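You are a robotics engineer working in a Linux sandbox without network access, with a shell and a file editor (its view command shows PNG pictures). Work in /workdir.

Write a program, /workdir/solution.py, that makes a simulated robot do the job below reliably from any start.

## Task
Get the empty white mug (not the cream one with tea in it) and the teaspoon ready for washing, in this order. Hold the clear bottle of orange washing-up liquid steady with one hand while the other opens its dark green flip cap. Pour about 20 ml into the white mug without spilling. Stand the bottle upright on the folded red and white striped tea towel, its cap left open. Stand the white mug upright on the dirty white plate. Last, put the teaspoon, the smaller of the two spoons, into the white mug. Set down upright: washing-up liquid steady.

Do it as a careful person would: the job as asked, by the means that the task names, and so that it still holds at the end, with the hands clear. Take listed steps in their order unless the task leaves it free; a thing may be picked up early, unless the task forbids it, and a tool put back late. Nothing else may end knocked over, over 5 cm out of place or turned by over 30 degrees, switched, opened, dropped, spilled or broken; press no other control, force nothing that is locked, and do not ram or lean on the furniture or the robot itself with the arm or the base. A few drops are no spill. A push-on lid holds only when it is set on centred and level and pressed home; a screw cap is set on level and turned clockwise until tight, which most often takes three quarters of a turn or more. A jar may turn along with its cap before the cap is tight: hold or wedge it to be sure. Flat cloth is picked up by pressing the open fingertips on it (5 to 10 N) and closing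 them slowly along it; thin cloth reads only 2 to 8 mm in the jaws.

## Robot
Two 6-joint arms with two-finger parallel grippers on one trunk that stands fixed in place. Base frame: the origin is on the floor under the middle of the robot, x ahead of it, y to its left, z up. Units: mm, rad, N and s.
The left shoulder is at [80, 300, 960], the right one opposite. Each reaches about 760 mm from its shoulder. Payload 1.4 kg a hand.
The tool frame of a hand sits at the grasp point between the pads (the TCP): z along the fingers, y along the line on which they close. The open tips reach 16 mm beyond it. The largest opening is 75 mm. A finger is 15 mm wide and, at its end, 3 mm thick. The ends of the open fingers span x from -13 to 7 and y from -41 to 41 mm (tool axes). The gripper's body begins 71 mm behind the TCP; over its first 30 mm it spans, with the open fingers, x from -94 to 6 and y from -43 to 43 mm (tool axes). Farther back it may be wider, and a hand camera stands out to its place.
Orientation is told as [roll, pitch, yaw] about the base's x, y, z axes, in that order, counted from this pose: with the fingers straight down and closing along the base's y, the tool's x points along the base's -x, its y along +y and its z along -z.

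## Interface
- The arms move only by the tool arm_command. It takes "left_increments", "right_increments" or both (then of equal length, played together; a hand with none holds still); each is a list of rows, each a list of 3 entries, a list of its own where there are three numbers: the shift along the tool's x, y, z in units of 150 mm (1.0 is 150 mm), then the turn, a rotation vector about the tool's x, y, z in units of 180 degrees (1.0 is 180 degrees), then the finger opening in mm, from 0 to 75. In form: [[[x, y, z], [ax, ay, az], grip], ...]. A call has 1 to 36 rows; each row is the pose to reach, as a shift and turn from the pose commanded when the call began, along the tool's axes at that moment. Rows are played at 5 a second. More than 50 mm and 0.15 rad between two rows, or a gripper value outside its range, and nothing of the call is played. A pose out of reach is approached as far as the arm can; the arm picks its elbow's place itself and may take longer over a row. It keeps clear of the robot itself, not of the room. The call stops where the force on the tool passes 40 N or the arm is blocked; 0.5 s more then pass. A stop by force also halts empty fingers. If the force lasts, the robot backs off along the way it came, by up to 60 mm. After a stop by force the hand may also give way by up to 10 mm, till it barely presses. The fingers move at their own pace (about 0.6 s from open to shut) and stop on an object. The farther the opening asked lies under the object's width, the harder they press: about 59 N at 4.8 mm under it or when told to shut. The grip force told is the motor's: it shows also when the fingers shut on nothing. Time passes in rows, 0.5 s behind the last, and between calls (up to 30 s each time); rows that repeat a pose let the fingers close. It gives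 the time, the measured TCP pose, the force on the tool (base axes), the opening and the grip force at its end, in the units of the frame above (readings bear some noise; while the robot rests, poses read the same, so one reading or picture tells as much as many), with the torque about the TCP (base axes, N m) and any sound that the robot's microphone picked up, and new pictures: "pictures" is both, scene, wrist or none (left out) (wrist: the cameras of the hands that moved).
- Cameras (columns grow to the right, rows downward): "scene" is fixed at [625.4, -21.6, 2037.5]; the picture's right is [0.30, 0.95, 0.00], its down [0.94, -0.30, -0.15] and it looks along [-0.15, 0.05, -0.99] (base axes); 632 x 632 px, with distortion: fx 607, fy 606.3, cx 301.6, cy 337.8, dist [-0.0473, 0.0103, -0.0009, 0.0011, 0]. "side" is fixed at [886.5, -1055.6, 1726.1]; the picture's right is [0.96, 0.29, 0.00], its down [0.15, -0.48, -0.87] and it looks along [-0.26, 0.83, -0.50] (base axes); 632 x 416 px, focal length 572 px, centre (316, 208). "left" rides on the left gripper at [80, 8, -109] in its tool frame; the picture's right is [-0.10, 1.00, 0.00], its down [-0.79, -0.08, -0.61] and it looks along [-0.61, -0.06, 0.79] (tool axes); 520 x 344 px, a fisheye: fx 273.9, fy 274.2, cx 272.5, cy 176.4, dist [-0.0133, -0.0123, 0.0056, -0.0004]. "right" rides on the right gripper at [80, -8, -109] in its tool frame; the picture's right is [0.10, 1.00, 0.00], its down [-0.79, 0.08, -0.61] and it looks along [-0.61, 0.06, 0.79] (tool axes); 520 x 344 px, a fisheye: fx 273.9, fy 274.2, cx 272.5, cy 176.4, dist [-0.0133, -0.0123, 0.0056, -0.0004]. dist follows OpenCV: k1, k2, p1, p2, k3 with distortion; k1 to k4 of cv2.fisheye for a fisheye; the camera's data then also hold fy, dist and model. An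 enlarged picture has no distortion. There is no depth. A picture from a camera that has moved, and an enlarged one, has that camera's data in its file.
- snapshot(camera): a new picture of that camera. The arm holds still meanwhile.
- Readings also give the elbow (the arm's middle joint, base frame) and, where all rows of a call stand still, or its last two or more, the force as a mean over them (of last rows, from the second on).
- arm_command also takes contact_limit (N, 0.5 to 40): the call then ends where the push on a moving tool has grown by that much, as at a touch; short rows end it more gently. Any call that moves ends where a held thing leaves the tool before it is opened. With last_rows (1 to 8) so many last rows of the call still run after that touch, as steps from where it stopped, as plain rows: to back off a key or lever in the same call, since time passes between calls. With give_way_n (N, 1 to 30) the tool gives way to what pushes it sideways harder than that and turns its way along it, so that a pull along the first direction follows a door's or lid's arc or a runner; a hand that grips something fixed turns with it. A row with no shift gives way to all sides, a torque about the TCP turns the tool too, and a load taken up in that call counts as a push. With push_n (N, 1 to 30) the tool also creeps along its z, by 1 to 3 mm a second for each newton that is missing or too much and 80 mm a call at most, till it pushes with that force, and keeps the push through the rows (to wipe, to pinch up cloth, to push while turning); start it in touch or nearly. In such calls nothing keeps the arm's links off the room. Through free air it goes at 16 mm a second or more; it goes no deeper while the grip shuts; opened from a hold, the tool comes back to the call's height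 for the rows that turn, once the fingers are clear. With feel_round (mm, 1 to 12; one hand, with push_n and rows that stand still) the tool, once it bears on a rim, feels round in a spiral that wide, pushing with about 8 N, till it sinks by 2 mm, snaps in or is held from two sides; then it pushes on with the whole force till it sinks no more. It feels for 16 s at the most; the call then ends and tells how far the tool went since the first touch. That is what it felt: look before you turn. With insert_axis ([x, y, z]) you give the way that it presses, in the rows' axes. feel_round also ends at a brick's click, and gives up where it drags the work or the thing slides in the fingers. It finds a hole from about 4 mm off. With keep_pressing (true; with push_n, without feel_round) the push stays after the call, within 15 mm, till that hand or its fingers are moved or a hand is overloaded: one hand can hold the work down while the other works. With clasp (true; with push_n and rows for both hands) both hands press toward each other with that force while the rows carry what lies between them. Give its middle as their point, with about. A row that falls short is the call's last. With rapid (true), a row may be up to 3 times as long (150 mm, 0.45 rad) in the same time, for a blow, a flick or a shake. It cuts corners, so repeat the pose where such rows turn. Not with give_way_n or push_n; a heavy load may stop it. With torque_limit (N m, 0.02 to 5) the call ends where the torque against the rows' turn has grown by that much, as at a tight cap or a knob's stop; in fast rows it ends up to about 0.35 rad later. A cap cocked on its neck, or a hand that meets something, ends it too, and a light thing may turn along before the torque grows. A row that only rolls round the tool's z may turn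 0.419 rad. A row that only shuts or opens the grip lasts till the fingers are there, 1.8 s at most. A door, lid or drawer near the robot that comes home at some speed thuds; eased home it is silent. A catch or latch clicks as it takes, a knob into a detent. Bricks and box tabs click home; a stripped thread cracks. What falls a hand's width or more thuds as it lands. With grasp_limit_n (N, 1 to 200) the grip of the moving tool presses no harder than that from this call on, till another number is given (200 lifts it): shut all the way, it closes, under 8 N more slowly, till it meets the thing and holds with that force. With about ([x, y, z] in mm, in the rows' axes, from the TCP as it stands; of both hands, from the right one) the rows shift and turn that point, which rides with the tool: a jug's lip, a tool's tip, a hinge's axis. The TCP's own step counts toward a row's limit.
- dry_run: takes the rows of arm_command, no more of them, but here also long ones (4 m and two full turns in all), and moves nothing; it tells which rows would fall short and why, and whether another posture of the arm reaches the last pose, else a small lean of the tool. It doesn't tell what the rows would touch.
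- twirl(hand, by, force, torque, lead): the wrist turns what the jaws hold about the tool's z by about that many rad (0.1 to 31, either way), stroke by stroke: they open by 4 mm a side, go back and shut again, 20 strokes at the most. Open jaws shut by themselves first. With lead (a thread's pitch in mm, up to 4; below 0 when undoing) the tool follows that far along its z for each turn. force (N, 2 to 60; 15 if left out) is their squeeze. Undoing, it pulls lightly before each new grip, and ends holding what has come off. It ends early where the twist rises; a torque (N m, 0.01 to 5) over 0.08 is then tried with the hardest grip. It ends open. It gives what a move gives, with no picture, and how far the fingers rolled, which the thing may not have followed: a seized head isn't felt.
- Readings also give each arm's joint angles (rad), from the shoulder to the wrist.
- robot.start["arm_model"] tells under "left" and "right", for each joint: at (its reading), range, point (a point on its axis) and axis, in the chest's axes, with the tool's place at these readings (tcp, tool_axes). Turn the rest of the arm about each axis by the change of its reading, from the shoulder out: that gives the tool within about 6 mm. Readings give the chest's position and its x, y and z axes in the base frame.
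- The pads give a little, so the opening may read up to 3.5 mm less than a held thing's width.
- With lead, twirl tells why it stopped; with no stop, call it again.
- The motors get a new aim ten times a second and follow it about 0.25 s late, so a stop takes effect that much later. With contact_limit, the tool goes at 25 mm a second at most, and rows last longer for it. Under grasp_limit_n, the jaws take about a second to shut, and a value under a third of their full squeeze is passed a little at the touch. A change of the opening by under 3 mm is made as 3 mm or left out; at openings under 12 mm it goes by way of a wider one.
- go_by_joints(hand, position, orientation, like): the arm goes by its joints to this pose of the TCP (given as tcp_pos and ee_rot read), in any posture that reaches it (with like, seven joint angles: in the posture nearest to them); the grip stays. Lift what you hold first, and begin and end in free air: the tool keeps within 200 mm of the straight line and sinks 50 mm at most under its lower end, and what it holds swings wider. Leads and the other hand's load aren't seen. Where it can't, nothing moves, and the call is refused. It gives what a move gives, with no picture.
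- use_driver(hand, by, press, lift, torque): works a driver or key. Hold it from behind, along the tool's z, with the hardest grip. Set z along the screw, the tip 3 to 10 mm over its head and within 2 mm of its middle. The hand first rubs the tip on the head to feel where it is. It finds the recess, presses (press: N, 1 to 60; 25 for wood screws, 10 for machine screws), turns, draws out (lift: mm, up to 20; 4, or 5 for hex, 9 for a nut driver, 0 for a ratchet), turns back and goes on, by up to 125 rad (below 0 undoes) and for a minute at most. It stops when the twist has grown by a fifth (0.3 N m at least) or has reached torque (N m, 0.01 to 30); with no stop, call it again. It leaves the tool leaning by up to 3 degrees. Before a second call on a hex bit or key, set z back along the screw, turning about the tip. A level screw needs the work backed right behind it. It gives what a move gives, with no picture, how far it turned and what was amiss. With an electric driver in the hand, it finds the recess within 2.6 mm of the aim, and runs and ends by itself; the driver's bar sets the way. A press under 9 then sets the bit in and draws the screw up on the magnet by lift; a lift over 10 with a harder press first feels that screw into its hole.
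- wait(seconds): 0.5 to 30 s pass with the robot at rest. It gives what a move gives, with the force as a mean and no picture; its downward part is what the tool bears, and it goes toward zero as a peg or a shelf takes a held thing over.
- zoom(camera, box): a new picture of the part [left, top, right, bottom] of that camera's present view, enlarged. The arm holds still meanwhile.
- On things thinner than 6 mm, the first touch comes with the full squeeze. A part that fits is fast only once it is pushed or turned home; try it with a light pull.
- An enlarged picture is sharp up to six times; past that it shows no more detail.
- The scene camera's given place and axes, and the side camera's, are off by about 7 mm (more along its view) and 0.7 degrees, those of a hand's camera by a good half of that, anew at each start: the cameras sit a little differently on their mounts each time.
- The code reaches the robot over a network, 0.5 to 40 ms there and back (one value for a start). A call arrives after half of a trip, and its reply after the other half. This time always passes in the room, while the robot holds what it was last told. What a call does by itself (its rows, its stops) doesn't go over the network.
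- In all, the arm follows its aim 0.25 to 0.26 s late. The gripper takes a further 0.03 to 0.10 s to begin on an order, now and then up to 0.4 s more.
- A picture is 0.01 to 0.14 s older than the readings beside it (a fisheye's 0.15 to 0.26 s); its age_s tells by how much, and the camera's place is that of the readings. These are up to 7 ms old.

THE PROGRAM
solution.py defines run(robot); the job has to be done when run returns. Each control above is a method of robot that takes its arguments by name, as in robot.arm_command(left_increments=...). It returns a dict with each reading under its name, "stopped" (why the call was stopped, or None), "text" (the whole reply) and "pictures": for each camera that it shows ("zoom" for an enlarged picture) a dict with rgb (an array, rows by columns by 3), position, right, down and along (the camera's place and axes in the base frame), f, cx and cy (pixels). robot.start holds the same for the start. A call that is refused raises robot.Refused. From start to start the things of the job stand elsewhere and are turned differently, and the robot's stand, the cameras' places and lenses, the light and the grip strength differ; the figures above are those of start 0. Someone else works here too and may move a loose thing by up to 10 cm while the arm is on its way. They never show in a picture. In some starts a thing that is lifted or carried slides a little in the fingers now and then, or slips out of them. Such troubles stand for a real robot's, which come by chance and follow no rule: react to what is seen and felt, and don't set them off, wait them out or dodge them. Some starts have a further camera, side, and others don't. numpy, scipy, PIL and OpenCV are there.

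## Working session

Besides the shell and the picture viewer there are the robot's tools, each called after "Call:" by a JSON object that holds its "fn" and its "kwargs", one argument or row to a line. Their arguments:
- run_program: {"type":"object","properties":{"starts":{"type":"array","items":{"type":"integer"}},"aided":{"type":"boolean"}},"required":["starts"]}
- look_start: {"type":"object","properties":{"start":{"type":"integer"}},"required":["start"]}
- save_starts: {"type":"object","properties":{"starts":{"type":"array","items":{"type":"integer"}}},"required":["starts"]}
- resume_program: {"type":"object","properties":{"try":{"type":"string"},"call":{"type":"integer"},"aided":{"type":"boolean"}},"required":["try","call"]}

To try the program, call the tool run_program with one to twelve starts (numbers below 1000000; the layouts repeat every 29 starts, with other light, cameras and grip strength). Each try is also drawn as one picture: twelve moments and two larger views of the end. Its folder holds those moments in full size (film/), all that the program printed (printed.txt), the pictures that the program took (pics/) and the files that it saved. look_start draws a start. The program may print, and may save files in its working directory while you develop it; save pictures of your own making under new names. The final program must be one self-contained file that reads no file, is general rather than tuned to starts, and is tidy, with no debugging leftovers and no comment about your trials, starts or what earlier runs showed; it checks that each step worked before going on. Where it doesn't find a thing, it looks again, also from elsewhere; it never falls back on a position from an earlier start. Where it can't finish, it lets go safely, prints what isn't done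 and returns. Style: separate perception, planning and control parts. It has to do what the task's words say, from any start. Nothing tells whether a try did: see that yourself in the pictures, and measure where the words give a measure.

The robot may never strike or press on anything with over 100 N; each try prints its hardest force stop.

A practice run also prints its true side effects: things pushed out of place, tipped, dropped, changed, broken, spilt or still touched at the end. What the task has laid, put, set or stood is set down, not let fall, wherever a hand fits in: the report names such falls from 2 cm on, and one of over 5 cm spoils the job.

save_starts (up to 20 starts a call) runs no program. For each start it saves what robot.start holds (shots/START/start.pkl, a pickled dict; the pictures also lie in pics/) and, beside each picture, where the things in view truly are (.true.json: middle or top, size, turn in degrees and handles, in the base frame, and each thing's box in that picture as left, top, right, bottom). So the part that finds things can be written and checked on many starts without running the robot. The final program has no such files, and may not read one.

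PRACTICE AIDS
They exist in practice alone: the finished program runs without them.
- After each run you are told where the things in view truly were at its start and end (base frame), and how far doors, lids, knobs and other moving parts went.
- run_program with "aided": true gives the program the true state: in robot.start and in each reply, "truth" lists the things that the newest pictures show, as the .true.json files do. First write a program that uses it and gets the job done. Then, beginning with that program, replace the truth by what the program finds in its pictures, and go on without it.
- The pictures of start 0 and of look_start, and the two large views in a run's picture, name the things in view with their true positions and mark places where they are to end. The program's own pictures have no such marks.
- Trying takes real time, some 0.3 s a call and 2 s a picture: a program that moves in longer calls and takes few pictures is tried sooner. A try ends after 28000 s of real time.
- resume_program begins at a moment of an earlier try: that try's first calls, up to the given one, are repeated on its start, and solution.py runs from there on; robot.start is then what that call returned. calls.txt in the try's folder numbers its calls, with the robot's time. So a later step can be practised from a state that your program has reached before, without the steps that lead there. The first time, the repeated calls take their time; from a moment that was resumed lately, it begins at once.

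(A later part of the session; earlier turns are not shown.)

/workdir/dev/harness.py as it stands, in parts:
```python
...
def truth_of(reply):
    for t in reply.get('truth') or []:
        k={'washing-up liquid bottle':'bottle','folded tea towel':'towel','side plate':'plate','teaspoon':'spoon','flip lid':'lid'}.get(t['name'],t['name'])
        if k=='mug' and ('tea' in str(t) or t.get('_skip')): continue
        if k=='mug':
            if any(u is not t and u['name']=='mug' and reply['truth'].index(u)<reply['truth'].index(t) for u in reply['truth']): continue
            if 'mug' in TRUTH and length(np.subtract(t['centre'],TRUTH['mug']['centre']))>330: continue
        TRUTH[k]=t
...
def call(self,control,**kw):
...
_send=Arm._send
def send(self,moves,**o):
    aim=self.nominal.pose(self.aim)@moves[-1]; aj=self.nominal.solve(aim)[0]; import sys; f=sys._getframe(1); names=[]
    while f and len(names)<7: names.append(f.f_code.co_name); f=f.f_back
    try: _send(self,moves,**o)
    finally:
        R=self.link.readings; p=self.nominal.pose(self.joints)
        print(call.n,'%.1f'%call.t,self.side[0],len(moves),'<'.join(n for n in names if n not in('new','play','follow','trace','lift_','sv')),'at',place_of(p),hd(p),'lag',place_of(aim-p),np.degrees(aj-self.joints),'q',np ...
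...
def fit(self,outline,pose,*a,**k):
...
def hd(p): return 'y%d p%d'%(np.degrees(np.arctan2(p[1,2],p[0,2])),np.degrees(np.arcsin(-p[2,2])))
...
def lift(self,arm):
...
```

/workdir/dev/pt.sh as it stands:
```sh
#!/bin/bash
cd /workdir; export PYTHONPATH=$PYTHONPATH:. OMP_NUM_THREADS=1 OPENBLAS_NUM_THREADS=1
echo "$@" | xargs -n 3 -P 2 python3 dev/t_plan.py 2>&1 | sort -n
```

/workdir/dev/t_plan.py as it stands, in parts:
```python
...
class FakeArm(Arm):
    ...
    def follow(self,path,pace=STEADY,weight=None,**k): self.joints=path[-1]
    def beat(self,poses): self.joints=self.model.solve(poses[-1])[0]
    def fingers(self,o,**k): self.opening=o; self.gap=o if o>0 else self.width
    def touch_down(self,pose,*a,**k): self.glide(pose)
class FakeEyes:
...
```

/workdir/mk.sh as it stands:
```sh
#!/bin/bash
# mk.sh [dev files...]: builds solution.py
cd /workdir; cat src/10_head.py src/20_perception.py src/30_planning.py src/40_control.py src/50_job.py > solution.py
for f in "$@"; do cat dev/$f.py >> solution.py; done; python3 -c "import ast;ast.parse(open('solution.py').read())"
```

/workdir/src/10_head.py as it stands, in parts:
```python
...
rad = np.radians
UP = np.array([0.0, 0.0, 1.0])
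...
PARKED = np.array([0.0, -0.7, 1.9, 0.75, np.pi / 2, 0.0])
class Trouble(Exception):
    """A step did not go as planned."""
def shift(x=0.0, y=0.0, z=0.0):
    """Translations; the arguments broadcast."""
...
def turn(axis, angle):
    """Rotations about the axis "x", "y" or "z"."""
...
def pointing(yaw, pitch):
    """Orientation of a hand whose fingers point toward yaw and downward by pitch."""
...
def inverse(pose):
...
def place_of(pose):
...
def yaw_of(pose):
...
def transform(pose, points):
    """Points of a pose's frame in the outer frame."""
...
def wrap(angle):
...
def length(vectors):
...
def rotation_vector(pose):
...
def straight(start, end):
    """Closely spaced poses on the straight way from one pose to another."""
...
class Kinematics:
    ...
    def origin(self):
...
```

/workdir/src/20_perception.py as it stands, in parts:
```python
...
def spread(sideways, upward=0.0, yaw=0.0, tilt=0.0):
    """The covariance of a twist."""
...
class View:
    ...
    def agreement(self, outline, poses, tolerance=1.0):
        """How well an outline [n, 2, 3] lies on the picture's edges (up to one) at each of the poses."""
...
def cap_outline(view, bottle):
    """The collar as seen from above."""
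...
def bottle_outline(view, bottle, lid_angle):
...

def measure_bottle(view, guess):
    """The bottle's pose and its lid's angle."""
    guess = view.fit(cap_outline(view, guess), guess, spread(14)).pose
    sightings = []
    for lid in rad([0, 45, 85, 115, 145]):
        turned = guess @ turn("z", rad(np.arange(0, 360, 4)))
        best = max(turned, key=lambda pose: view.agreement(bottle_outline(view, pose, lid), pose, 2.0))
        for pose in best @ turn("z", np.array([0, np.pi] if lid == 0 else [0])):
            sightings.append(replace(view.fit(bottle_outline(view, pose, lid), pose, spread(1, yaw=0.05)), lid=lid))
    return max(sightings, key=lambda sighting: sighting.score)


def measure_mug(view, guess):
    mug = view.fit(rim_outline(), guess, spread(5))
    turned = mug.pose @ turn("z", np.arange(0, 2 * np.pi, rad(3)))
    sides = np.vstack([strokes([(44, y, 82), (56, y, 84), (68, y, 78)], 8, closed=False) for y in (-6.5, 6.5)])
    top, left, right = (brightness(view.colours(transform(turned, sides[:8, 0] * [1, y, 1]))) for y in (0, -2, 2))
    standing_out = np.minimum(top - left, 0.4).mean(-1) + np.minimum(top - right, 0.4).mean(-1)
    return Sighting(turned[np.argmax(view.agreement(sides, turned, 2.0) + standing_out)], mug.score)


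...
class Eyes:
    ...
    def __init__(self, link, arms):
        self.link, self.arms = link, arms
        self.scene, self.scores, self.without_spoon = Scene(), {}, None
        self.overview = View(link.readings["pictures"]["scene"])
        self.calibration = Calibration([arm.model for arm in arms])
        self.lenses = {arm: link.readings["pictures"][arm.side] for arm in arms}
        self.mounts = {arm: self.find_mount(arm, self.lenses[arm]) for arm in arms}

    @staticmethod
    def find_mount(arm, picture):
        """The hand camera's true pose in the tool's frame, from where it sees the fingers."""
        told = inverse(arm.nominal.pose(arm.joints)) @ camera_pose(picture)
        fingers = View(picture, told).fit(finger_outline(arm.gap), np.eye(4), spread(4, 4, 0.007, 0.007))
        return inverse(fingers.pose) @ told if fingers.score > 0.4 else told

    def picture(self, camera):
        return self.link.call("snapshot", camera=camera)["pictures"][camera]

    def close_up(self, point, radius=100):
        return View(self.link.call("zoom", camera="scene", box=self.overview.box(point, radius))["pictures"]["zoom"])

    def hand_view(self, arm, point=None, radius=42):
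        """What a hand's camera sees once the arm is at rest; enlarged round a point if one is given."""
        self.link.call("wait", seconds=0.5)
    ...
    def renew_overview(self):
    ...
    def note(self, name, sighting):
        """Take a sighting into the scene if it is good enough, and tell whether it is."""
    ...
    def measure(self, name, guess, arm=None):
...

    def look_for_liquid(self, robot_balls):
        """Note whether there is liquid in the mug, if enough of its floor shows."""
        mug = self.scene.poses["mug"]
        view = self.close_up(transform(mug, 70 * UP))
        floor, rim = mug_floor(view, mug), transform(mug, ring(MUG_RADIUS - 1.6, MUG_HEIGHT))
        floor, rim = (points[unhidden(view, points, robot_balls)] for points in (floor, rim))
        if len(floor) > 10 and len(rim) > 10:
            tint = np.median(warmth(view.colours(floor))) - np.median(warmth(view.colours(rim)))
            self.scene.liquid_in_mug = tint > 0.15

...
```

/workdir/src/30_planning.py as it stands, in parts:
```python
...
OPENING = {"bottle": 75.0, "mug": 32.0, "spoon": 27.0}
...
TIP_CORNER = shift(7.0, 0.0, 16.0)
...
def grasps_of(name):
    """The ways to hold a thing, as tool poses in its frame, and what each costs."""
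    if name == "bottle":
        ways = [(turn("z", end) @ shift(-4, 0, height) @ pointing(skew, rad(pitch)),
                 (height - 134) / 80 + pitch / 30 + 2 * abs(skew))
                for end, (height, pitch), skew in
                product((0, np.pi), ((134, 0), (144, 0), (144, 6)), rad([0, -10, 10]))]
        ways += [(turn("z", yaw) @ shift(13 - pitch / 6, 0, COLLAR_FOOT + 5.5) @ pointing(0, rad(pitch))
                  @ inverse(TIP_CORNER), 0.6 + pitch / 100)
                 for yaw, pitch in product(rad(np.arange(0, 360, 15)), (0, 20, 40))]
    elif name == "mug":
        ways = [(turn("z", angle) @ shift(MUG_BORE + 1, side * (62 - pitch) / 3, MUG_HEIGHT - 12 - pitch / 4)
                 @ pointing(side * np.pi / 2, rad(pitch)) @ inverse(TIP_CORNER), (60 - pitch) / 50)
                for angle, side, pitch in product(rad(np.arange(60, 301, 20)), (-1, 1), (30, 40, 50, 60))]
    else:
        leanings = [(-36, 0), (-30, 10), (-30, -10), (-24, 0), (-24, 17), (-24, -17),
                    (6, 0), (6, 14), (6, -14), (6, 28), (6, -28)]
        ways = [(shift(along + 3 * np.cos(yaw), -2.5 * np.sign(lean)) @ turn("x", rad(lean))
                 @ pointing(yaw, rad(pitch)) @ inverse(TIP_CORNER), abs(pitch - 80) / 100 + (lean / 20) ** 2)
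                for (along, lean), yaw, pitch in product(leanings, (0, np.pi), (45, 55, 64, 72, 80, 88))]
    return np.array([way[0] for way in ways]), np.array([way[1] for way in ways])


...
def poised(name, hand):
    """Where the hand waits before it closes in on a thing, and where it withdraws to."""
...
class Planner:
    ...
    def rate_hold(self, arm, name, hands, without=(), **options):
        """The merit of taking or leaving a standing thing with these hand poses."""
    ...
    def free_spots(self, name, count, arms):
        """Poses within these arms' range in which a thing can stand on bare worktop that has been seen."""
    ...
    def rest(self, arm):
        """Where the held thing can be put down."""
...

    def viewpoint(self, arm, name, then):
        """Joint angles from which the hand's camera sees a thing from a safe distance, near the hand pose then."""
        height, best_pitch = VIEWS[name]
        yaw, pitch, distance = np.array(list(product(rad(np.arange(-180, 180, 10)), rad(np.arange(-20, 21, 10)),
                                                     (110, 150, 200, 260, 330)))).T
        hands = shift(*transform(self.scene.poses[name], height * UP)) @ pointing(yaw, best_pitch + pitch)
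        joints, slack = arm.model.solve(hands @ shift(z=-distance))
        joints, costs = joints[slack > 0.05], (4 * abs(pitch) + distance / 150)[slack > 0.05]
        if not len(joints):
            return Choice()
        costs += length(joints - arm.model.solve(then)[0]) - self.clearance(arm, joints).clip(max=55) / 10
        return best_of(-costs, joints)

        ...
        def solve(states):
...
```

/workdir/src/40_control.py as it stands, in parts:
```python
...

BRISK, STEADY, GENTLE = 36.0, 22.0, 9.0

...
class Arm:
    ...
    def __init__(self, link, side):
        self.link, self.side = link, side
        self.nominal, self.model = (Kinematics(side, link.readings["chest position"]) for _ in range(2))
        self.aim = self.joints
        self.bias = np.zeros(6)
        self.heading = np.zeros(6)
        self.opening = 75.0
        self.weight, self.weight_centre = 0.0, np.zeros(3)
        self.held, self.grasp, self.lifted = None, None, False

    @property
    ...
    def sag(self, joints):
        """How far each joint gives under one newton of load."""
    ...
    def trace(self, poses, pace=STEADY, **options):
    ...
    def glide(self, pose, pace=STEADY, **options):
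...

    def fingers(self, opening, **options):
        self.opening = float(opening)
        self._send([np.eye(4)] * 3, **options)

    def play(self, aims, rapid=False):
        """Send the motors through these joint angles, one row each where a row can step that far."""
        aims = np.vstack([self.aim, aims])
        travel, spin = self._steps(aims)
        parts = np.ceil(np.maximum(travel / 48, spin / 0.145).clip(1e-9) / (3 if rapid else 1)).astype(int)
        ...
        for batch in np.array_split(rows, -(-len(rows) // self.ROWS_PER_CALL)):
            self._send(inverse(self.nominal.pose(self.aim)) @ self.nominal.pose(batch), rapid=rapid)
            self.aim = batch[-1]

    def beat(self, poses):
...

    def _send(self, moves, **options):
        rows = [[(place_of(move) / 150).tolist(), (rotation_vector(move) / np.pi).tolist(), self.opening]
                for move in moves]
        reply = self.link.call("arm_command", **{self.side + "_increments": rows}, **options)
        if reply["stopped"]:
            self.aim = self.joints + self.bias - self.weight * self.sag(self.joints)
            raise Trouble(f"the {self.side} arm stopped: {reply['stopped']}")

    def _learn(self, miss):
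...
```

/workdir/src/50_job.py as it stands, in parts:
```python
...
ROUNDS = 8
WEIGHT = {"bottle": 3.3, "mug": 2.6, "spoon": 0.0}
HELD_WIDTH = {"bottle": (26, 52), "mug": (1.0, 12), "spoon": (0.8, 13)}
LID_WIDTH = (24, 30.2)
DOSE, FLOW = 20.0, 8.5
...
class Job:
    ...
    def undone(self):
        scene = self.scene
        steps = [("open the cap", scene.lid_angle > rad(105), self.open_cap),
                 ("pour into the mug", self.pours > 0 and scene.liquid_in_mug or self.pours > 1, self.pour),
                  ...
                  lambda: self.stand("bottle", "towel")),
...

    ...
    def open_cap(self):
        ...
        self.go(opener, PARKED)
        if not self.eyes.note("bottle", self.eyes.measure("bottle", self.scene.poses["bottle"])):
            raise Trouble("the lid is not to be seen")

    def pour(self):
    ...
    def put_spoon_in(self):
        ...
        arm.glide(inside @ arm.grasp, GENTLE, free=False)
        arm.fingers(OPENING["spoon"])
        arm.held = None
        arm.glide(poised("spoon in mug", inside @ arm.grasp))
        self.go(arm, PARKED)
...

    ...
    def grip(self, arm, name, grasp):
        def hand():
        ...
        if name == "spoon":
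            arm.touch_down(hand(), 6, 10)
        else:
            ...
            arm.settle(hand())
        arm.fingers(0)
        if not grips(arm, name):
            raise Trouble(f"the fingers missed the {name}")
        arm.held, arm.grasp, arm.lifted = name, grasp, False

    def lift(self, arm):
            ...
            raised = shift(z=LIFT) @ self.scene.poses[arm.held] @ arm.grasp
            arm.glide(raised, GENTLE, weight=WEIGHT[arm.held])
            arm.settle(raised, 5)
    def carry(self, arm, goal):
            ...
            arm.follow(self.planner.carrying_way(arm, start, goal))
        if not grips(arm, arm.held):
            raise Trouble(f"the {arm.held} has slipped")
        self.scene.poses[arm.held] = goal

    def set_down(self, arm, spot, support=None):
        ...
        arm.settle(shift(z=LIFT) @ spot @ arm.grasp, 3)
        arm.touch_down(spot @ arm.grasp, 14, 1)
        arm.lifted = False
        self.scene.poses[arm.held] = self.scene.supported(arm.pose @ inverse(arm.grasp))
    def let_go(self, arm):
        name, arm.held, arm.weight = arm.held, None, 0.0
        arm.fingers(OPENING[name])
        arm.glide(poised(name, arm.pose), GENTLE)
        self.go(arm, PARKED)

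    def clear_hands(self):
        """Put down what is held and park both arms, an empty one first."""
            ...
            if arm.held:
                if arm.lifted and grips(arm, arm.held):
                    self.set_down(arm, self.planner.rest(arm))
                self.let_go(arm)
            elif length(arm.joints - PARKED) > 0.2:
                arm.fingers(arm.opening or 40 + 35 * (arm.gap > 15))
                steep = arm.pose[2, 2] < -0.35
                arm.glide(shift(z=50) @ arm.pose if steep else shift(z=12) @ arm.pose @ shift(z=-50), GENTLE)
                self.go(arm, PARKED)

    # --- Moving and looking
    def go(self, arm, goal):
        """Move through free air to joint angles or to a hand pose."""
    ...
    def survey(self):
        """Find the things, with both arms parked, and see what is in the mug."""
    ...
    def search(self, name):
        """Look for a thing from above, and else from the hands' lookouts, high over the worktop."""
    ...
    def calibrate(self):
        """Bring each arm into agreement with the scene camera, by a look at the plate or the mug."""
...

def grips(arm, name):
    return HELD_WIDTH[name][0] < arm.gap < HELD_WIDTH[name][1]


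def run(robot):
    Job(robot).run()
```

View /workdir/view/a.png

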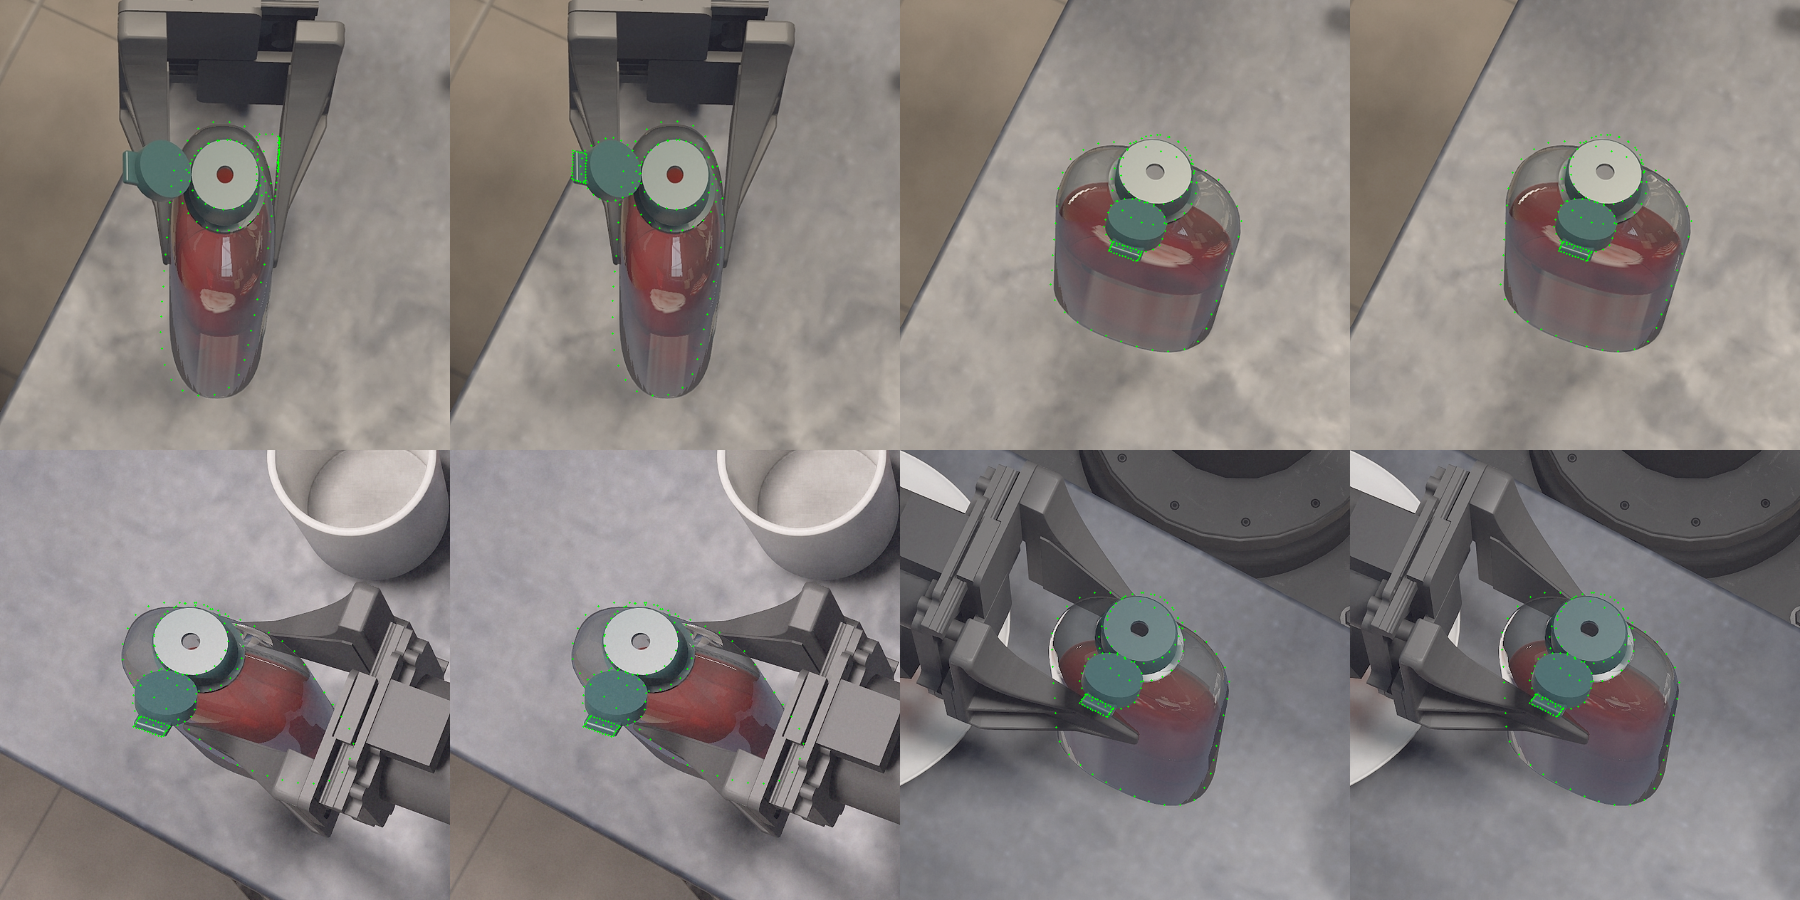

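```bash
cd /workdir && export PYTHONPATH=$PYTHONPATH:. && cat > ed.py <<'E'
def sub(p,*pairs):
    p='/workdir/'+p; s=open(p).read()
    for a,b in zip(pairs[::2],pairs[1::2]):
        assert s.count(a)==1,(s.count(a),a)
        s=s.replace(a,b)
    open(p,'w').write(s)
def between(p,a,b,new):
    p='/workdir/'+p; s=open(p).read(); assert s.count(a)==1,(s.count(a),a); i=s.index(a); j=s.index(b,i+1) if b else len(s)
    open(p,'w').write(s[:i]+new+s[j:])
H,P,L,C,J='src/10_head.py','src/20_perception.py','src/30_planning.py','src/40_control.py','src/50_job.py'
E
python3 - <<'E'
from ed import *
between(P,'def measure_bottle','def measure_mug','''def measure_bottle(view, guess, play=np.pi):
    """The bottle's pose, turned by play at most from the guess, and its lid's angle."""
    guess = view.fit(cap_outline(view, guess), guess, spread(14)).pose
    turned, sightings = guess @ turn("z", np.arange(-play, play, rad(4))), []
    for lid in rad([0, 45, 85, 120, 145]):
        best = max(turned, key=lambda pose: view.agreement(bottle_outline(view, pose, lid), pose, 2.0))
        for pose in best @ turn("z", np.array([0, np.pi] if lid == 0 and play > 2 else [0])):
            sightings.append(replace(view.fit(bottle_outline(view, pose, lid), pose, spread(1, yaw=0.05)), lid=lid))
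    return max(sightings, key=lambda sighting: sighting.score)


''')
sub(P,'''    def look_for_liquid(''','''    def look_at_lid(self):
        """Note how far the held bottle's lid is open, and tell whether it could be seen."""
        bottle = self.scene.poses["bottle"]
        return self.note("bottle", measure_bottle(self.close_up(transform(bottle, 150 * UP)), bottle, rad(16)))

    def look_for_liquid(''')
sub(L,'''    def viewpoint(self''','''    @staticmethod
    def retreat(arm):
        """Where an empty hand goes to come away from what it was at: up if it points down, else back."""
        steps = [(50, 0), (35, 0), (35, 25), (15, 45)] if arm.pose[2, 2] < -0.35 else [(12, 50), (0, 45), (25, 25)]
        poses = [shift(z=up) @ arm.pose @ shift(z=-back) for up, back in steps]
        return next((pose for pose in poses if arm.model.solve(straight(arm.pose, pose))[1].min() > -0.08), arm.pose)

    def viewpoint(self''')
sub(C,'BRISK, STEADY, GENTLE = 36.0, 22.0, 9.0','BRISK, STEADY, GENTLE, CREEPING = 36.0, 22.0, 9.0, 3.0',
'''        self.held, self.grasp, self.lifted = None, None, False
''','''        self.held, self.grasp, self.width = None, None, None
        self.lifted = self.slipped = False
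''',
'''    def fingers(self, opening, **options):
        self.opening = float(opening)
        self._send([np.eye(4)] * 3, **options)
''','''    def fingers(self, opening):
        self.opening = float(opening)
        self._send([np.eye(4)] * 3)

    def take(self, name, grasp):
        self.held, self.grasp, self.width = name, grasp, self.gap
        self.lifted = self.slipped = False

    def release(self, opening):
        self.held, self.weight = None, 0.0
        self.fingers(opening)
''',
'''        if reply["stopped"]:
            self.aim = self.joints + self.bias - self.weight * self.sag(self.joints)
            raise Trouble(f"the {self.side} arm stopped: {reply['stopped']}")
''','''        self.aim = self.joints + self.bias - self.weight * self.sag(self.joints) if reply["stopped"] else aim
        if self.held and abs(self.gap - self.width) > 3:
            self.width, self.slipped = self.gap, True
            raise Trouble(f"the {self.held} has slipped")
        if reply["stopped"]:
            raise Trouble(f"the {self.side} arm stopped: {reply['stopped']}")
''',
'''            self._send(inverse(self.nominal.pose(self.aim)) @ self.nominal.pose(batch), rapid=rapid)
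            self.aim = batch[-1]
''','''            self._send(batch, rapid)
''',
'''    def _send(self, moves, **options):
        rows = [[(place_of(move) / 150).tolist(), (rotation_vector(move) / np.pi).tolist(), self.opening]
                for move in moves]
        reply = self.link.call("arm_command", **{self.side + "_increments": rows}, **options)
''','''    def _send(self, aims, rapid=False):
        rows = [[(place_of(move) / 150).tolist(), (rotation_vector(move) / np.pi).tolist(), self.opening]
                for move in inverse(self.nominal.pose(self.aim)) @ self.nominal.pose(aims)]
        reply = self.link.call("arm_command", **{self.side + "_increments": rows}, rapid=rapid)
''','else aim\n','else aims[-1]\n','self._send([np.eye(4)] * 3)','self._send(np.array([self.aim] * 3))')
sub(J,'''        if not self.eyes.note("bottle", self.eyes.measure("bottle", self.scene.poses["bottle"])):
            raise Trouble("the lid is not to be seen")
''','''        if not self.eyes.look_at_lid() or self.scene.lid_angle < LID_OPEN:
            raise Trouble("the lid is not seen to be open")
''','scene.lid_angle > rad(105)','scene.lid_angle > LID_OPEN','LID_WIDTH = (24, 30.2)','LID_WIDTH, LID_OPEN = (24, 30.2), rad(105)',
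'"bottle": 3.3','"bottle": 2.9','"spoon": (0.8, 13)','"spoon": (2.2, 13)',
'''        arm.fingers(OPENING["spoon"])
        arm.held = None
''','''        arm.release(OPENING["spoon"])
''',
'arm.touch_down(hand(), 6, 10)','arm.touch_down(hand(), 6, 22)',
'''        if not grips(arm, name):
            raise Trouble(f"the fingers missed the {name}")
        arm.held, arm.grasp, arm.lifted = name, grasp, False
''','''        if not HELD_WIDTH[name][0] < arm.gap < HELD_WIDTH[name][1]:
            raise Trouble(f"the fingers missed the {name}")
        arm.take(name, grasp)
''','arm.glide(raised, GENTLE, weight','arm.glide(raised, CREEPING, weight',
'''        if not grips(arm, arm.held):
            raise Trouble(f"the {arm.held} has slipped")
''','',
'''        name, arm.held, arm.weight = arm.held, None, 0.0
        arm.fingers(OPENING[name])
        arm.glide(poised(name, arm.pose), GENTLE)
        self.go(arm, PARKED)
''','''        arm.release(OPENING[arm.held])
        self.withdraw(arm)

    def withdraw(self, arm):
        arm.glide(self.planner.retreat(arm), GENTLE)
        self.go(arm, PARKED)
''',
'''                if arm.lifted and grips(arm, arm.held):
                    self.set_down(arm, self.planner.rest(arm))
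''','''                if arm.lifted and not arm.slipped:
                    self.set_down(arm, self.planner.rest(arm))
                elif arm.lifted and arm.gap > 20:
                    arm.touch_down(shift(z=-50) @ arm.pose, 50, 1)
''',
'''                steep = arm.pose[2, 2] < -0.35
                arm.glide(shift(z=50) @ arm.pose if steep else shift(z=12) @ arm.pose @ shift(z=-50), GENTLE)
                self.go(arm, PARKED)
''','''                self.withdraw(arm)
''','''def grips(arm, name):
    return HELD_WIDTH[name][0] < arm.gap < HELD_WIDTH[name][1]


''','')
sub('dev/harness.py','''def send(self,moves,**o):
    aim=self.nominal.pose(self.aim)@moves[-1]; aj=self.nominal.solve(aim)[0];''','''def send(self,moves,*o):
    aim=self.nominal.pose(moves[-1]); aj=moves[-1];''','_send(self,moves,**o)','_send(self,moves,*o)',
"if 'mug' in TRUTH and length(np.subtract(t['centre'],TRUTH['mug']['centre']))>330: continue","if 'mug' in TRUTH and length(np.subtract(t['centre'],TRUTH['mug']['centre']))>250 and length(np.subtract(t['centre'],TRUTH['plate']['centre']))>120: continue")
E
cat > dev/s2.py <<'E'
# spoon pick statistics
def jobrun(self):
    for arm in self.arms:
        arm.glide(shift(-30, 0, 125) @ arm.pose, BRISK); arm.follow(np.linspace(arm.joints, PARKED, 30), BRISK)
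    self.survey(); self.calibrate(); rng=np.random.default_rng(int(self.scene.poses['spoon'][0,3])); G,costs=grasps_of('spoon'); P=self.planner
    for k in range(9):
        try:
            opts=[(a,g) for a in self.arms for g,m in zip(G,P.rate_hold(a,'spoon',self.scene.poses['spoon']@G)) if m>1.2]
            lean=lambda g:int(round(np.degrees(np.arcsin(g[2,1])))); keys=sorted({(int(round(transform(g@TIP_CORNER,[0,0,0])[0]/12)),abs(lean(g))) for a,g in opts}); key=keys[rng.integers(len(keys))]
            opts=[(a,g) for a,g in opts if (int(round(transform(g@TIP_CORNER,[0,0,0])[0]/12)),abs(lean(g)))==key]; arm,g=opts[rng.integers(len(opts))]
            txt='%s x%d s%d %s t%s'%(arm.side[0],transform(g@TIP_CORNER,[0,0,0])[0],lean(g),hd(g),TRUTH['spoon'].get('tilt'))
            try: _grip0(self,arm,'spoon',g)
            finally: txt+=' gap %.1f miss %s'%(arm.gap,place_of(arm.pose@TIP_CORNER)-place_of(self.scene.poses['spoon']@g@TIP_CORNER))
            self.lift(arm); self.eyes.picture('scene'); M=arm.pose@inverse(g); t=TRUTH['spoon']
            txt+=' up gap %.1f d%s yaw%d t%d'%(arm.gap,transform(inverse(M),t['centre']+arm.model.offset*[1,1,0])-[0,0,7],wrap(rad(t['yaw'])-yaw_of(M))*57.3,t['tilt'])
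            spots=P.free_spots('spoon',3000,[arm]); m=P.rate_hold(arm,'spoon',spots@g); ok=spots[(m>2)&(length(place_of(spots)[:,:2]-arm.model.origin[:2])<560)]
            self.set_down(arm,ok[rng.integers(len(ok))] if len(ok) else self.scene.poses['spoon']); self.let_go(arm); print('OK ',txt)
        except Trouble as t:
            print('BAD',txt,t); self.clear_hands()
        self.eyes.renew_overview(); self.search('spoon')
Job.run=jobrun
say=lambda *a:0
_grip0=Job.grip
E
./mk.sh harness s2; python3 dev/t_plan.py 2
```

```text
2  R:b y74 p0 r0 [1.8] at(466,226,97) [1.8] [2.0] ON-12| L:m y-49 p39 r0 [2.7] ON-0| R:s y-23 p63 r0 x-27 s0 at(472,-284,126) R:s y24 p79 r78 x-33 s10 IN lean10 h12 y24 p7 r-3 [2.3] 6s
```

Call:
{"fn": "run_program", "kwargs": {
  "starts": [13,2,17,5],
  "aided": true
}}

```text
start 13: the program ran to its end; ended at 275 s after 207 calls; force stops 1, the hardest at 40 N; side effects: none; picture: runs/035_start13/film.png
truly, at the start (base frame, mm): washing-up liquid bottle middle [472.0, 160.0, 1007.0], turned 71.0 degrees; flip lid middle [473.0, 160.0, 1118.0], turned to -0.0 degrees (shut 0.0, open 150.0); mug middle [577.0, 282.0, 947.0], turned -168.0 degrees; folded tea towel middle [745.0, 8.0, 908.0], turned 165.0 degrees; side plate middle [530.0, -120.0, 910.0], turned -90.0 degrees; teaspoon middle [533.0, -391.0, 907.0], turned 87.0 degrees; cutlery drawer middle [609.0, 150.0, 754.0], slid to 0.0 (shut 0.0, open 400.0); food cupboard door middle [424.0, -351.0, 503.0], turned to 0.0 degrees (shut 0.0, open 100.0); tumbler middle [600.0, -570.0, 946.0], turned -90.0 degrees; utensil drawer middle [608.0, 150.0, 600.0], slid to 0.0 (shut 0.0, open 400.0)
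truly, at the end (base frame, mm): washing-up liquid bottle middle [472.0, 160.0, 1007.0], turned 71.0 degrees; flip lid middle [473.0, 160.0, 1118.0], turned to -0.0 degrees (shut 0.0, open 150.0); mug middle [577.0, 282.0, 947.0], turned -168.0 degrees; folded tea towel middle [745.0, 8.0, 908.0], turned 165.0 degrees; side plate middle [530.0, -120.0, 910.0], turned -90.0 degrees; teaspoon middle [575.0, -466.0, 907.0], turned -150.0 degrees
truly, parts that move: flip lid turns from 0 (shut) to 150 (open) degrees: -0 at the start, -0 to -0 on the way, -0 at the end; cutlery drawer slides from 0 (shut) to 400 (open) mm: 0 at the start, 0 to 0 on the way, 0 at the end; food cupboard door turns from 0 (shut) to 100 (open) degrees: 0 at the start, 0 to 0 on the way, 0 at the end; utensil drawer slides from 0 (shut) to 400 (open) mm: 0 at the start, 0 to 0 on the way, 0 at the end; kettle switch turns from 0 (shut) to 14 (open) degrees: 0 at the start, 0 to 0 on the way, 0 at the end
BAD r x-21 s-17 y-41 p65 t0 gap 2.0 miss [ 8.9  0.2 -1.7] the fingers missed the spoon
BAD r x-33 s10 y-170 p44 t13 gap 1.4 miss [ 7.8 -3.7 -1.4] the fingers missed the spoon
BAD r x-33 s-10 y170 p44 t18 gap 1.3 miss [ 9.5 -2.7 -0.8] the fingers missed the spoon
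BAD r x-39 s0 y180 p54 t18 gap 1.3 miss [-1.  -4.3 -4.9] the fingers missed the spoon
BAD r x-27 s17 y-138 p65 t18 gap 0.0 miss [ 7.5  2.4 -4.7] the fingers missed the spoon
BAD r x-27 s17 y-163 p42 t18 gap 10.6 miss [ 2.6 -1.8  2.8] the right arm stopped: stopped in row 1 (right hand): the force on the tool passed its limit at 40 N (the readings are from after the stop); the commanded pose is now the measured one
OK  r x3 s0 y180 p54 t13 gap 4.3 miss [ 3.6 -6.  -3.2] up gap 4.5 d[5.2 9.6 2.3] yaw-4 t23
OK  r x3 s-14 y153 p60 t18 gap 5.2 miss [8.  3.1 2.1] up gap 5.2 d[ 16.  -12.7  -1.2] yaw1 t23
BAD r x-27 s-17 y163 p42 t13 gap 1.4 miss [ 3.8 -1.3  3.4] the fingers missed the spoon

start 2: the program ran to its end; ended at 311 s after 236 calls; force stops 0; side effects: none; picture: runs/035_start2/film.png
truly, at the start (base frame, mm): washing-up liquid bottle middle [455.0, 171.0, 1007.0], turned 75.0 degrees; flip lid middle [456.0, 171.0, 1118.0], turned to -0.0 degrees (shut 0.0, open 150.0); mug middle [612.0, 261.0, 947.0], turned 20.0 degrees; folded tea towel middle [720.0, 70.0, 908.0], turned -90.0 degrees; side plate middle [530.0, -70.0, 910.0], turned -90.0 degrees; teaspoon middle [550.0, -269.0, 907.0], turned 155.0 degrees; cutlery drawer middle [609.0, 200.0, 754.0], slid to 0.0 (shut 0.0, open 400.0); tumbler middle [600.0, -520.0, 946.0], turned -90.0 degrees; food cupboard door middle [424.0, -301.0, 503.0], turned to 0.0 degrees (shut 0.0, open 100.0); utensil drawer middle [608.0, 200.0, 600.0], slid to 0.0 (shut 0.0, open 400.0); mug middle [740.0, -320.0, 947.0], turned -125.0 degrees
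truly, at the end (base frame, mm): washing-up liquid bottle middle [455.0, 171.0, 1007.0], turned 75.0 degrees; flip lid middle [456.0, 171.0, 1118.0], turned to -0.0 degrees (shut 0.0, open 150.0); mug middle [612.0, 261.0, 947.0], turned 20.0 degrees; folded tea towel middle [720.0, 70.0, 908.0], turned -90.0 degrees; side plate middle [530.0, -70.0, 910.0], turned -90.0 degrees; teaspoon middle [566.0, -429.0, 907.0], turned -158.0 degrees; tumbler middle [601.0, -522.0, 946.0], turned -90.0 degrees
truly, parts that move: flip lid turns from 0 (shut) to 150 (open) degrees: -0 at the start, -0 to -0 on the way, -0 at the end; cutlery drawer slides from 0 (shut) to 400 (open) mm: 0 at the start, 0 to 0 on the way, 0 at the end; food cupboard door turns from 0 (shut) to 100 (open) degrees: 0 at the start, 0 to 0 on the way, 0 at the end; utensil drawer slides from 0 (shut) to 400 (open) mm: 0 at the start, 0 to 0 on the way, 0 at the end; kettle switch turns from 0 (shut) to 14 (open) degrees: 0 at the start, 0 to 0 on the way, 0 at the end; kettle lid turns from 0 (shut) to 82 (open) degrees: -0 at the start, -0 to -0 on the way, -0 at the end
BAD r x-27 s17 y-149 p59 t0 gap 26.8 miss [-0.4 -1.6 35.8] the right hand does not see the spoon where it was
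OK  r x3 s28 y-154 p38 t13 gap 4.9 miss [11.   4.9  0.1] up gap 4.7 d[17.2  7.6 -1.4] yaw4 t11
OK  r x-39 s0 y180 p45 t13 gap 6.8 miss [ 9.4 -1.8 -4.5] up gap 6.8 d[9.3 1.6 6.4] yaw-2 t12
OK  r x-39 s0 y180 p45 t13 gap 7.0 miss [ 8.9 -3.7 -3.5] up gap 7.0 d[ 6.8 -4.6  5.1] yaw0 t4
BAD r x-27 s-17 y163 p42 t0 gap 0.0 miss [ 7.5 -2.9  1.2] the fingers missed the spoon
BAD r x-27 s-17 y157 p51 t13 gap 1.3 miss [ 4.5  0.5 -2.6] the fingers missed the spoon
BAD r x-39 s0 y180 p45 t13 gap 7.0 miss [ 5.  -3.8 -5.6] the spoon has slipped
OK  r x3 s0 y180 p45 t5 gap 4.9 miss [ 8.7 -1.8 -0.9] up gap 4.9 d[16.3  3.3  0.2] yaw-1 t5
OK  r x3 s14 y-166 p43 t0 gap 4.9 miss [8.3 0.9 0.7] up gap 4.9 d[14.   8.  -1.8] yaw-1 t13

start 17: the program ran to its end; ended at 289 s after 222 calls; force stops 1, the hardest at 40 N; side effects: none; picture: runs/035_start17/film.png
truly, at the start (base frame, mm): washing-up liquid bottle middle [486.0, 53.0, 1007.0], turned 41.0 degrees; flip lid middle [487.0, 52.0, 1118.0], turned to -0.0 degrees (shut 0.0, open 150.0); mug middle [497.0, 259.0, 947.0], turned -37.0 degrees; folded tea towel middle [755.0, -103.0, 908.0], turned -38.0 degrees; side plate middle [480.0, -183.0, 910.0], turned 85.0 degrees; teaspoon middle [573.0, -458.0, 907.0], turned 99.0 degrees; cutlery drawer middle [609.0, 50.0, 754.0], slid to 0.0 (shut 0.0, open 400.0); food cupboard door middle [424.0, -451.0, 503.0], turned to 0.0 degrees (shut 0.0, open 100.0)
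truly, at the end (base frame, mm): washing-up liquid bottle middle [486.0, 53.0, 1007.0], turned 41.0 degrees; flip lid middle [487.0, 52.0, 1118.0], turned to -0.0 degrees (shut 0.0, open 150.0); mug middle [497.0, 259.0, 947.0], turned -37.0 degrees; folded tea towel middle [755.0, -103.0, 908.0], turned -38.0 degrees; side plate middle [480.0, -183.0, 910.0], turned 85.0 degrees; teaspoon middle [491.0, -573.0, 907.0], turned 128.0 degrees
truly, parts that move: flip lid turns from 0 (shut) to 150 (open) degrees: -0 at the start, -0 to -0 on the way, -0 at the end; cutlery drawer slides from 0 (shut) to 400 (open) mm: 0 at the start, 0 to 0 on the way, 0 at the end; food cupboard door turns from 0 (shut) to 100 (open) degrees: 0 at the start, 0 to 0 on the way, 0 at the end; kettle switch turns from 0 (shut) to 14 (open) degrees: 0 at the start, 0 to 0 on the way, 0 at the end; kettle lid turns from 0 (shut) to 82 (open) degrees: -0 at the start, -0 to -0 on the way, -0 at the end
BAD r x-33 s10 y-170 p44 t0 gap 1.4 miss [ 3.7 -6.  -0.4] the fingers missed the spoon
BAD r x-33 s10 y-160 p62 t18 gap 1.1 miss [ 4.7 -2.2 -2.4] the fingers missed the spoon
BAD r x-27 s0 y180 p54 t13 gap 5.9 miss [ 5.6 -2.9 -6.2] up gap 5.9 d[-3.4 -8.5  6.9] yaw-1 t15 the spoon has slipped
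BAD r x3 s28 y-146 p46 t18 gap 0.0 miss [  3.    2.7 -13.2] the fingers missed the spoon
OK  r x-27 s0 y180 p54 t18 gap 5.9 miss [ 5.9  6.3 -8.9] up gap 5.9 d[ -1.1  -2.7 -21.2] yaw2 t9
BAD r x-33 s-10 y166 p53 t5 gap 0.0 miss [ 6.2 -3.8  2.6] the fingers missed the spoon
BAD r x3 s-28 y154 p38 t18 gap 0.0 miss [10.3 -6.7 -2.6] the fingers missed the spoon
BAD r x3 s14 y-160 p52 t13 gap 9.2 miss [ 9.3 -9.   1.9] the right arm stopped: stopped in row 1 (right hand): the force on the tool passed its limit at 40 N (the readings are from after the stop); the commanded pose is now the measured one
BAD r x-27 s-17 y157 p51 t13 gap 0.0 miss [15.2 -4.3 -4.4] the fingers missed the spoon

start 5: the program ran to its end; ended at 326 s after 253 calls; force stops 1, the hardest at 40 N; side effects: none; picture: runs/035_start5/film.png
truly, at the start (base frame, mm): washing-up liquid bottle middle [555.0, 126.0, 1007.0], turned 39.0 degrees; flip lid middle [556.0, 125.0, 1118.0], turned to -0.0 degrees (shut 0.0, open 150.0); mug middle [548.0, 338.0, 947.0], turned 152.0 degrees; folded tea towel middle [738.0, 23.0, 908.0], turned 120.0 degrees; side plate middle [485.0, -186.0, 910.0], turned 89.0 degrees; teaspoon middle [564.0, -403.0, 907.0], turned 14.0 degrees; cutlery drawer middle [609.0, 150.0, 754.0], slid to 0.0 (shut 0.0, open 400.0); tumbler middle [600.0, -570.0, 946.0], turned -90.0 degrees; food cupboard door middle [424.0, -351.0, 503.0], turned to 0.0 degrees (shut 0.0, open 100.0); utensil drawer middle [608.0, 150.0, 600.0], slid to 0.0 (shut 0.0, open 400.0); mug middle [740.0, -370.0, 947.0], turned -125.0 degrees
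truly, at the end (base frame, mm): washing-up liquid bottle middle [555.0, 126.0, 1007.0], turned 39.0 degrees; flip lid middle [556.0, 125.0, 1118.0], turned to -0.0 degrees (shut 0.0, open 150.0); mug middle [548.0, 338.0, 947.0], turned 152.0 degrees; folded tea towel middle [738.0, 23.0, 908.0], turned 120.0 degrees; side plate middle [485.0, -186.0, 910.0], turned 89.0 degrees; teaspoon middle [467.0, -360.0, 907.0], turned -33.0 degrees
truly, parts that move: flip lid turns from 0 (shut) to 150 (open) degrees: -0 at the start, -0 to -0 on the way, -0 at the end; cutlery drawer slides from 0 (shut) to 400 (open) mm: 0 at the start, 0 to 0 on the way, 0 at the end; food cupboard door turns from 0 (shut) to 100 (open) degrees: 0 at the start, 0 to 0 on the way, 0 at the end; utensil drawer slides from 0 (shut) to 400 (open) mm: 0 at the start, 0 to 0 on the way, 0 at the end; kettle switch turns from 0 (shut) to 14 (open) degrees: 0 at the start, 0 to 0 on the way, 0 at the end
BAD r x9 s-14 y-13 p43 t0 gap 16.6 miss [ 7.1 -0.8  1.6] the right arm stopped: stopped in row 1 (right hand): the force on the tool passed its limit at 40 N (the readings are from after the stop); the commanded pose is now the measured one
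OK  r x9 s0 y0 p45 t18 gap 4.5 miss [4.5 1.9 6.5] up gap 4.5 d[-13.7  -2.1  -6.4] yaw1 t17
OK  r x-21 s17 y41 p65 t18 gap 5.8 miss [ 3.8 -2.3  4.9] up gap 5.8 d[-13.1 -13.6  -7.6] yaw0 t18
BAD r x-33 s0 y0 p45 t18 gap 6.1 miss [12.7  0.2 -0.2] up gap 6.1 d[-15.2  -6.5  -3.9] yaw2 t21 the spoon has slipped
BAD r x-21 s17 y30 p59 t0 gap 27.5 miss [ 1.8 -0.8 36.3] the right hand does not see the spoon where it was
OK  r x-21 s17 y30 p59 t0 gap 5.8 miss [ 4.7 -4.2  2.6] up gap 5.8 d[ -8.  -20.7  -5.4] yaw0 t17
OK  r x-21 s0 y0 p72 t5 gap 5.8 miss [ 0.5  6.2 -0.4] up gap 5.8 d[-15.8   0.   -2.2] yaw0 t3
OK  r x9 s-28 y-33 p46 t0 gap 4.2 miss [4.9 4.2 1.4] up gap 4.2 d[-3.2 19.  -0.9] yaw-2 t27
OK  r x-21 s17 y22 p51 t18 gap 5.8 miss [ 6.5 -1.2  0.5] up gap 5.8 d[-20.8 -17.3  -2.5] yaw0 t18
```

```bash
cd /workdir && export PYTHONPATH=$PYTHONPATH:. && python3 - <<'E'
from ed import *
between(L,'        leanings = [(-36, 0)','    return np.array([way[0]','''        pitches = (45, 55, 64, 72, 80, 88)
        by_handle = [(along, 0, pitch, abs(pitch - 82) / 40) for along, pitch in product((-36, -26), pitches)]
        by_neck = [(4, lean, pitch, abs(pitch - 80) / 100 + (lean / 20) ** 2)
                   for lean, pitch in product((0, -9, 9, -17, 17, -25, 25), pitches)]
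        ways = [(shift(along, -lean / 8) @ turn("x", rad(lean)) @ pointing(yaw, rad(pitch)) @ inverse(TIP_CORNER), cost)
                for (along, lean, pitch, cost), yaw in product(by_handle + by_neck, (0, np.pi))]
''')
between(C,'    def touch_down','    def fingers','''    def touch_down(self, pose, above, yielding=3.5):
        """Sink toward a pose in steps, from that far above it, till the hand trails by yielding more than it did."""
        self.glide(shift(z=above) @ pose, GENTLE, free=False)
        lags = [place_of(self.pose - pose)[2] - above]
        for height in np.arange(above - 5, -27, -5):
            self.trace(straight(shift(z=height + 5) @ pose, shift(z=height) @ pose), GENTLE, free=False)
            lags.append(place_of(self.pose - pose)[2] - height)
            if lags[-1] > max(min(lags), 0) + yielding:
                break

    def bear_down(self, depth):
        """Give up the load's weight and aim that much lower than the hand is."""
        self.glide(shift(z=-depth) @ self.pose, GENTLE, weight=0.0, free=False)

''')
sub(C,'''    def fingers(self, opening):
        self.opening = float(opening)
        self._send(np.array([self.aim] * 3))
''','''    def fingers(self, opening, squeeze=200):
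        self.opening = float(opening)
        self._send(np.array([self.aim] * 3), grasp_limit_n=squeeze)
''','def _send(self, aims, rapid=False):','def _send(self, aims, **options):','rows}, rapid=rapid)','rows}, **options)','self._send(batch, rapid)','self._send(batch, rapid=rapid)')
sub(J,'''            arm.touch_down(hand(), 6, 22)
''','''            arm.touch_down(hand(), 6, 6)
            arm.fingers(14)
            arm.bear_down(10)
''','''        arm.fingers(0)
        if not HELD''','''        arm.fingers(0, SQUEEZE[name])
        if not HELD''','LID_WIDTH, LID_OPEN =','SQUEEZE = {"bottle": 200, "mug": 200, "spoon": 200}\nLID_WIDTH, LID_OPEN =',
'''        arm.touch_down(spot @ arm.grasp, 14, 1)
''','''        arm.touch_down(spot @ arm.grasp, 14)
        arm.bear_down(1)
''','''arm.touch_down(shift(z=-50) @ arm.pose, 50, 1)
''','''arm.touch_down(shift(z=-50) @ arm.pose, 50)
                    arm.bear_down(1)
''')
sub('dev/harness.py','def send(self,moves,*o):','def send(self,moves,**o):','_send(self,moves,*o)','_send(self,moves,**o)')
sub('dev/t_plan.py','def fingers(self,o,**k)','def fingers(self,o,*a,**k)','    def touch_down(','    def bear_down(self,*a): pass\n    def touch_down(')
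sub('dev/s2.py','range(9)','range(12)','key=keys[rng.integers(len(keys))]','keys+=[k_ for k_ in keys if k_[0]<0]; key=keys[rng.integers(len(keys))]; SQUEEZE["spoon"]=(200,14)[k%2]',
"txt='%s x%d","txt='F%d '%SQUEEZE['spoon']+'%s x%d",'<560)','<520)',"            self.set_down(arm,ok","            txt+=' >'; self.set_down(arm,ok")
E
./mk.sh harness s2; ONLY=spoon dev/pt.sh $(seq 0 19)
```

```text
0 (468,-280,-167)(530,-81,0) R:s y12 p80 r0 x-36 s0 IN lean10 h12 y44 p0 r0 [1.9] 1s
1 (593,-313,-172)(512,-114,0) R:s y7 p64 r0 x4 s0 at(472,-350,124) R:s y-55 p79 r0 x-36 s0 IN lean10 h12 y0 p0 r0 [1.9] 2s
2 (558,-264,156)(536,-64,0) R:s y-23 p63 r0 x4 s0 at(436,-416,90) R:s y-89 p87 r0 x-36 s0 IN lean10 h12 y44 p7 r0 [2.4] 2s
3 (549,-188,-12)(571,-34,0) R:s y-12 p63 r0 x4 s0 at(460,-290,-64) R:s y115 p88 r0 x-36 s0 IN lean10 h12 y0 p7 r0 [2.4] 2s
4 (511,-335,144)(531,-104,0) R:s y-35 p79 r0 x-36 s0 IN lean10 h12 y44 p0 r0 [1.9] 0s
5 (560,-386,14)(479,-172,0) R:s y14 p55 r0 x-36 s0 IN lean10 h12 y-39 p41 r-170 [1.7] 0s
6 (499,-380,-158)(474,-176,0) R:s y21 p72 r0 x-36 s0 IN lean20 h12 y44 p2 r0 [1.3] 0s
7 (512,-279,-2)(539,-22,0) R:s y-2 p54 r0 x-36 s0 IN lean10 h12 y-23 p31 r-168 [1.4] 1s
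8 (488,-281,22)(435,-62,0) R:s y22 p54 r0 x-36 s0 IN lean10 h12 y-23 p39 r-168 [1.7] 1s
9 (510,-266,149)(592,-86,0) R:s y-30 p72 r0 x-36 s0 IN lean20 h12 y44 p2 r0 [1.3] 0s
10 (515,-309,160)(499,-119,0) R:s y-19 p72 r0 x-36 s0 IN lean20 h12 y44 p2 r0 [1.3] 0s
11 (628,-351,-157)(571,-173,0) R:s y10 p54 r-15 x4 s-9 at(502,-332,125) R:s y-54 p72 r0 x-36 s0 IN lean20 h12 y44 p2 r0 [1.3] 2s
12 (622,-340,166)(582,-176,0) R:s y-13 p54 r0 x4 s0 at(496,-446,101) R:s y-78 p72 r0 x-36 s0 IN lean20 h12 y44 p2 r0 [1.3] 2s
13 (540,-389,86)(539,-119,0) R:s y-51 p76 r42 x4 s9 at(454,-404,68) R:s y-111 p88 r0 x-36 s0 IN lean10 h12 y44 p7 r0 [2.4] 2s
14 (466,-358,172)(530,-211,0) R:s y-7 p79 r0 x-36 s0 IN lean10 h12 y0 p0 r0 [1.9] 0s
15 (556,-366,149)(525,-81,0) R:s y-30 p63 r0 x4 s0 at(448,-326,101) R:s y-78 p88 r0 x-36 s0 IN lean10 h12 y0 p7 r0 [2.4] 2s
16 (600,-338,68)(529,-118,0) R:s y55 p54 r-15 x4 s-9 at(472,-332,81) R:s y-98 p88 r0 x-36 s0 IN lean10 h12 y44 p7 r0 [2.4] 2s
17 (585,-467,99)(494,-193,0) R:s y-63 p62 r19 x4 s9 at(484,-434,76) R:s y-103 p87 r0 x-36 s0 IN lean10 h12 y0 p7 r0 [2.4] 2s
18 (117,-643,-54)(267,-577,0) R:s y-54 p55 r0 x-36 s0 IN lean0 h12 y0 p35 r180 [1.8] 1s
19 (538,-392,-83)(487,-138,0) R:s y-65 p62 r19 x4 s9 at(418,-368,-86) R:s y93 p88 r0 x-36 s0 IN lean10 h12 y0 p7 r0 [2.4] 2s
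```

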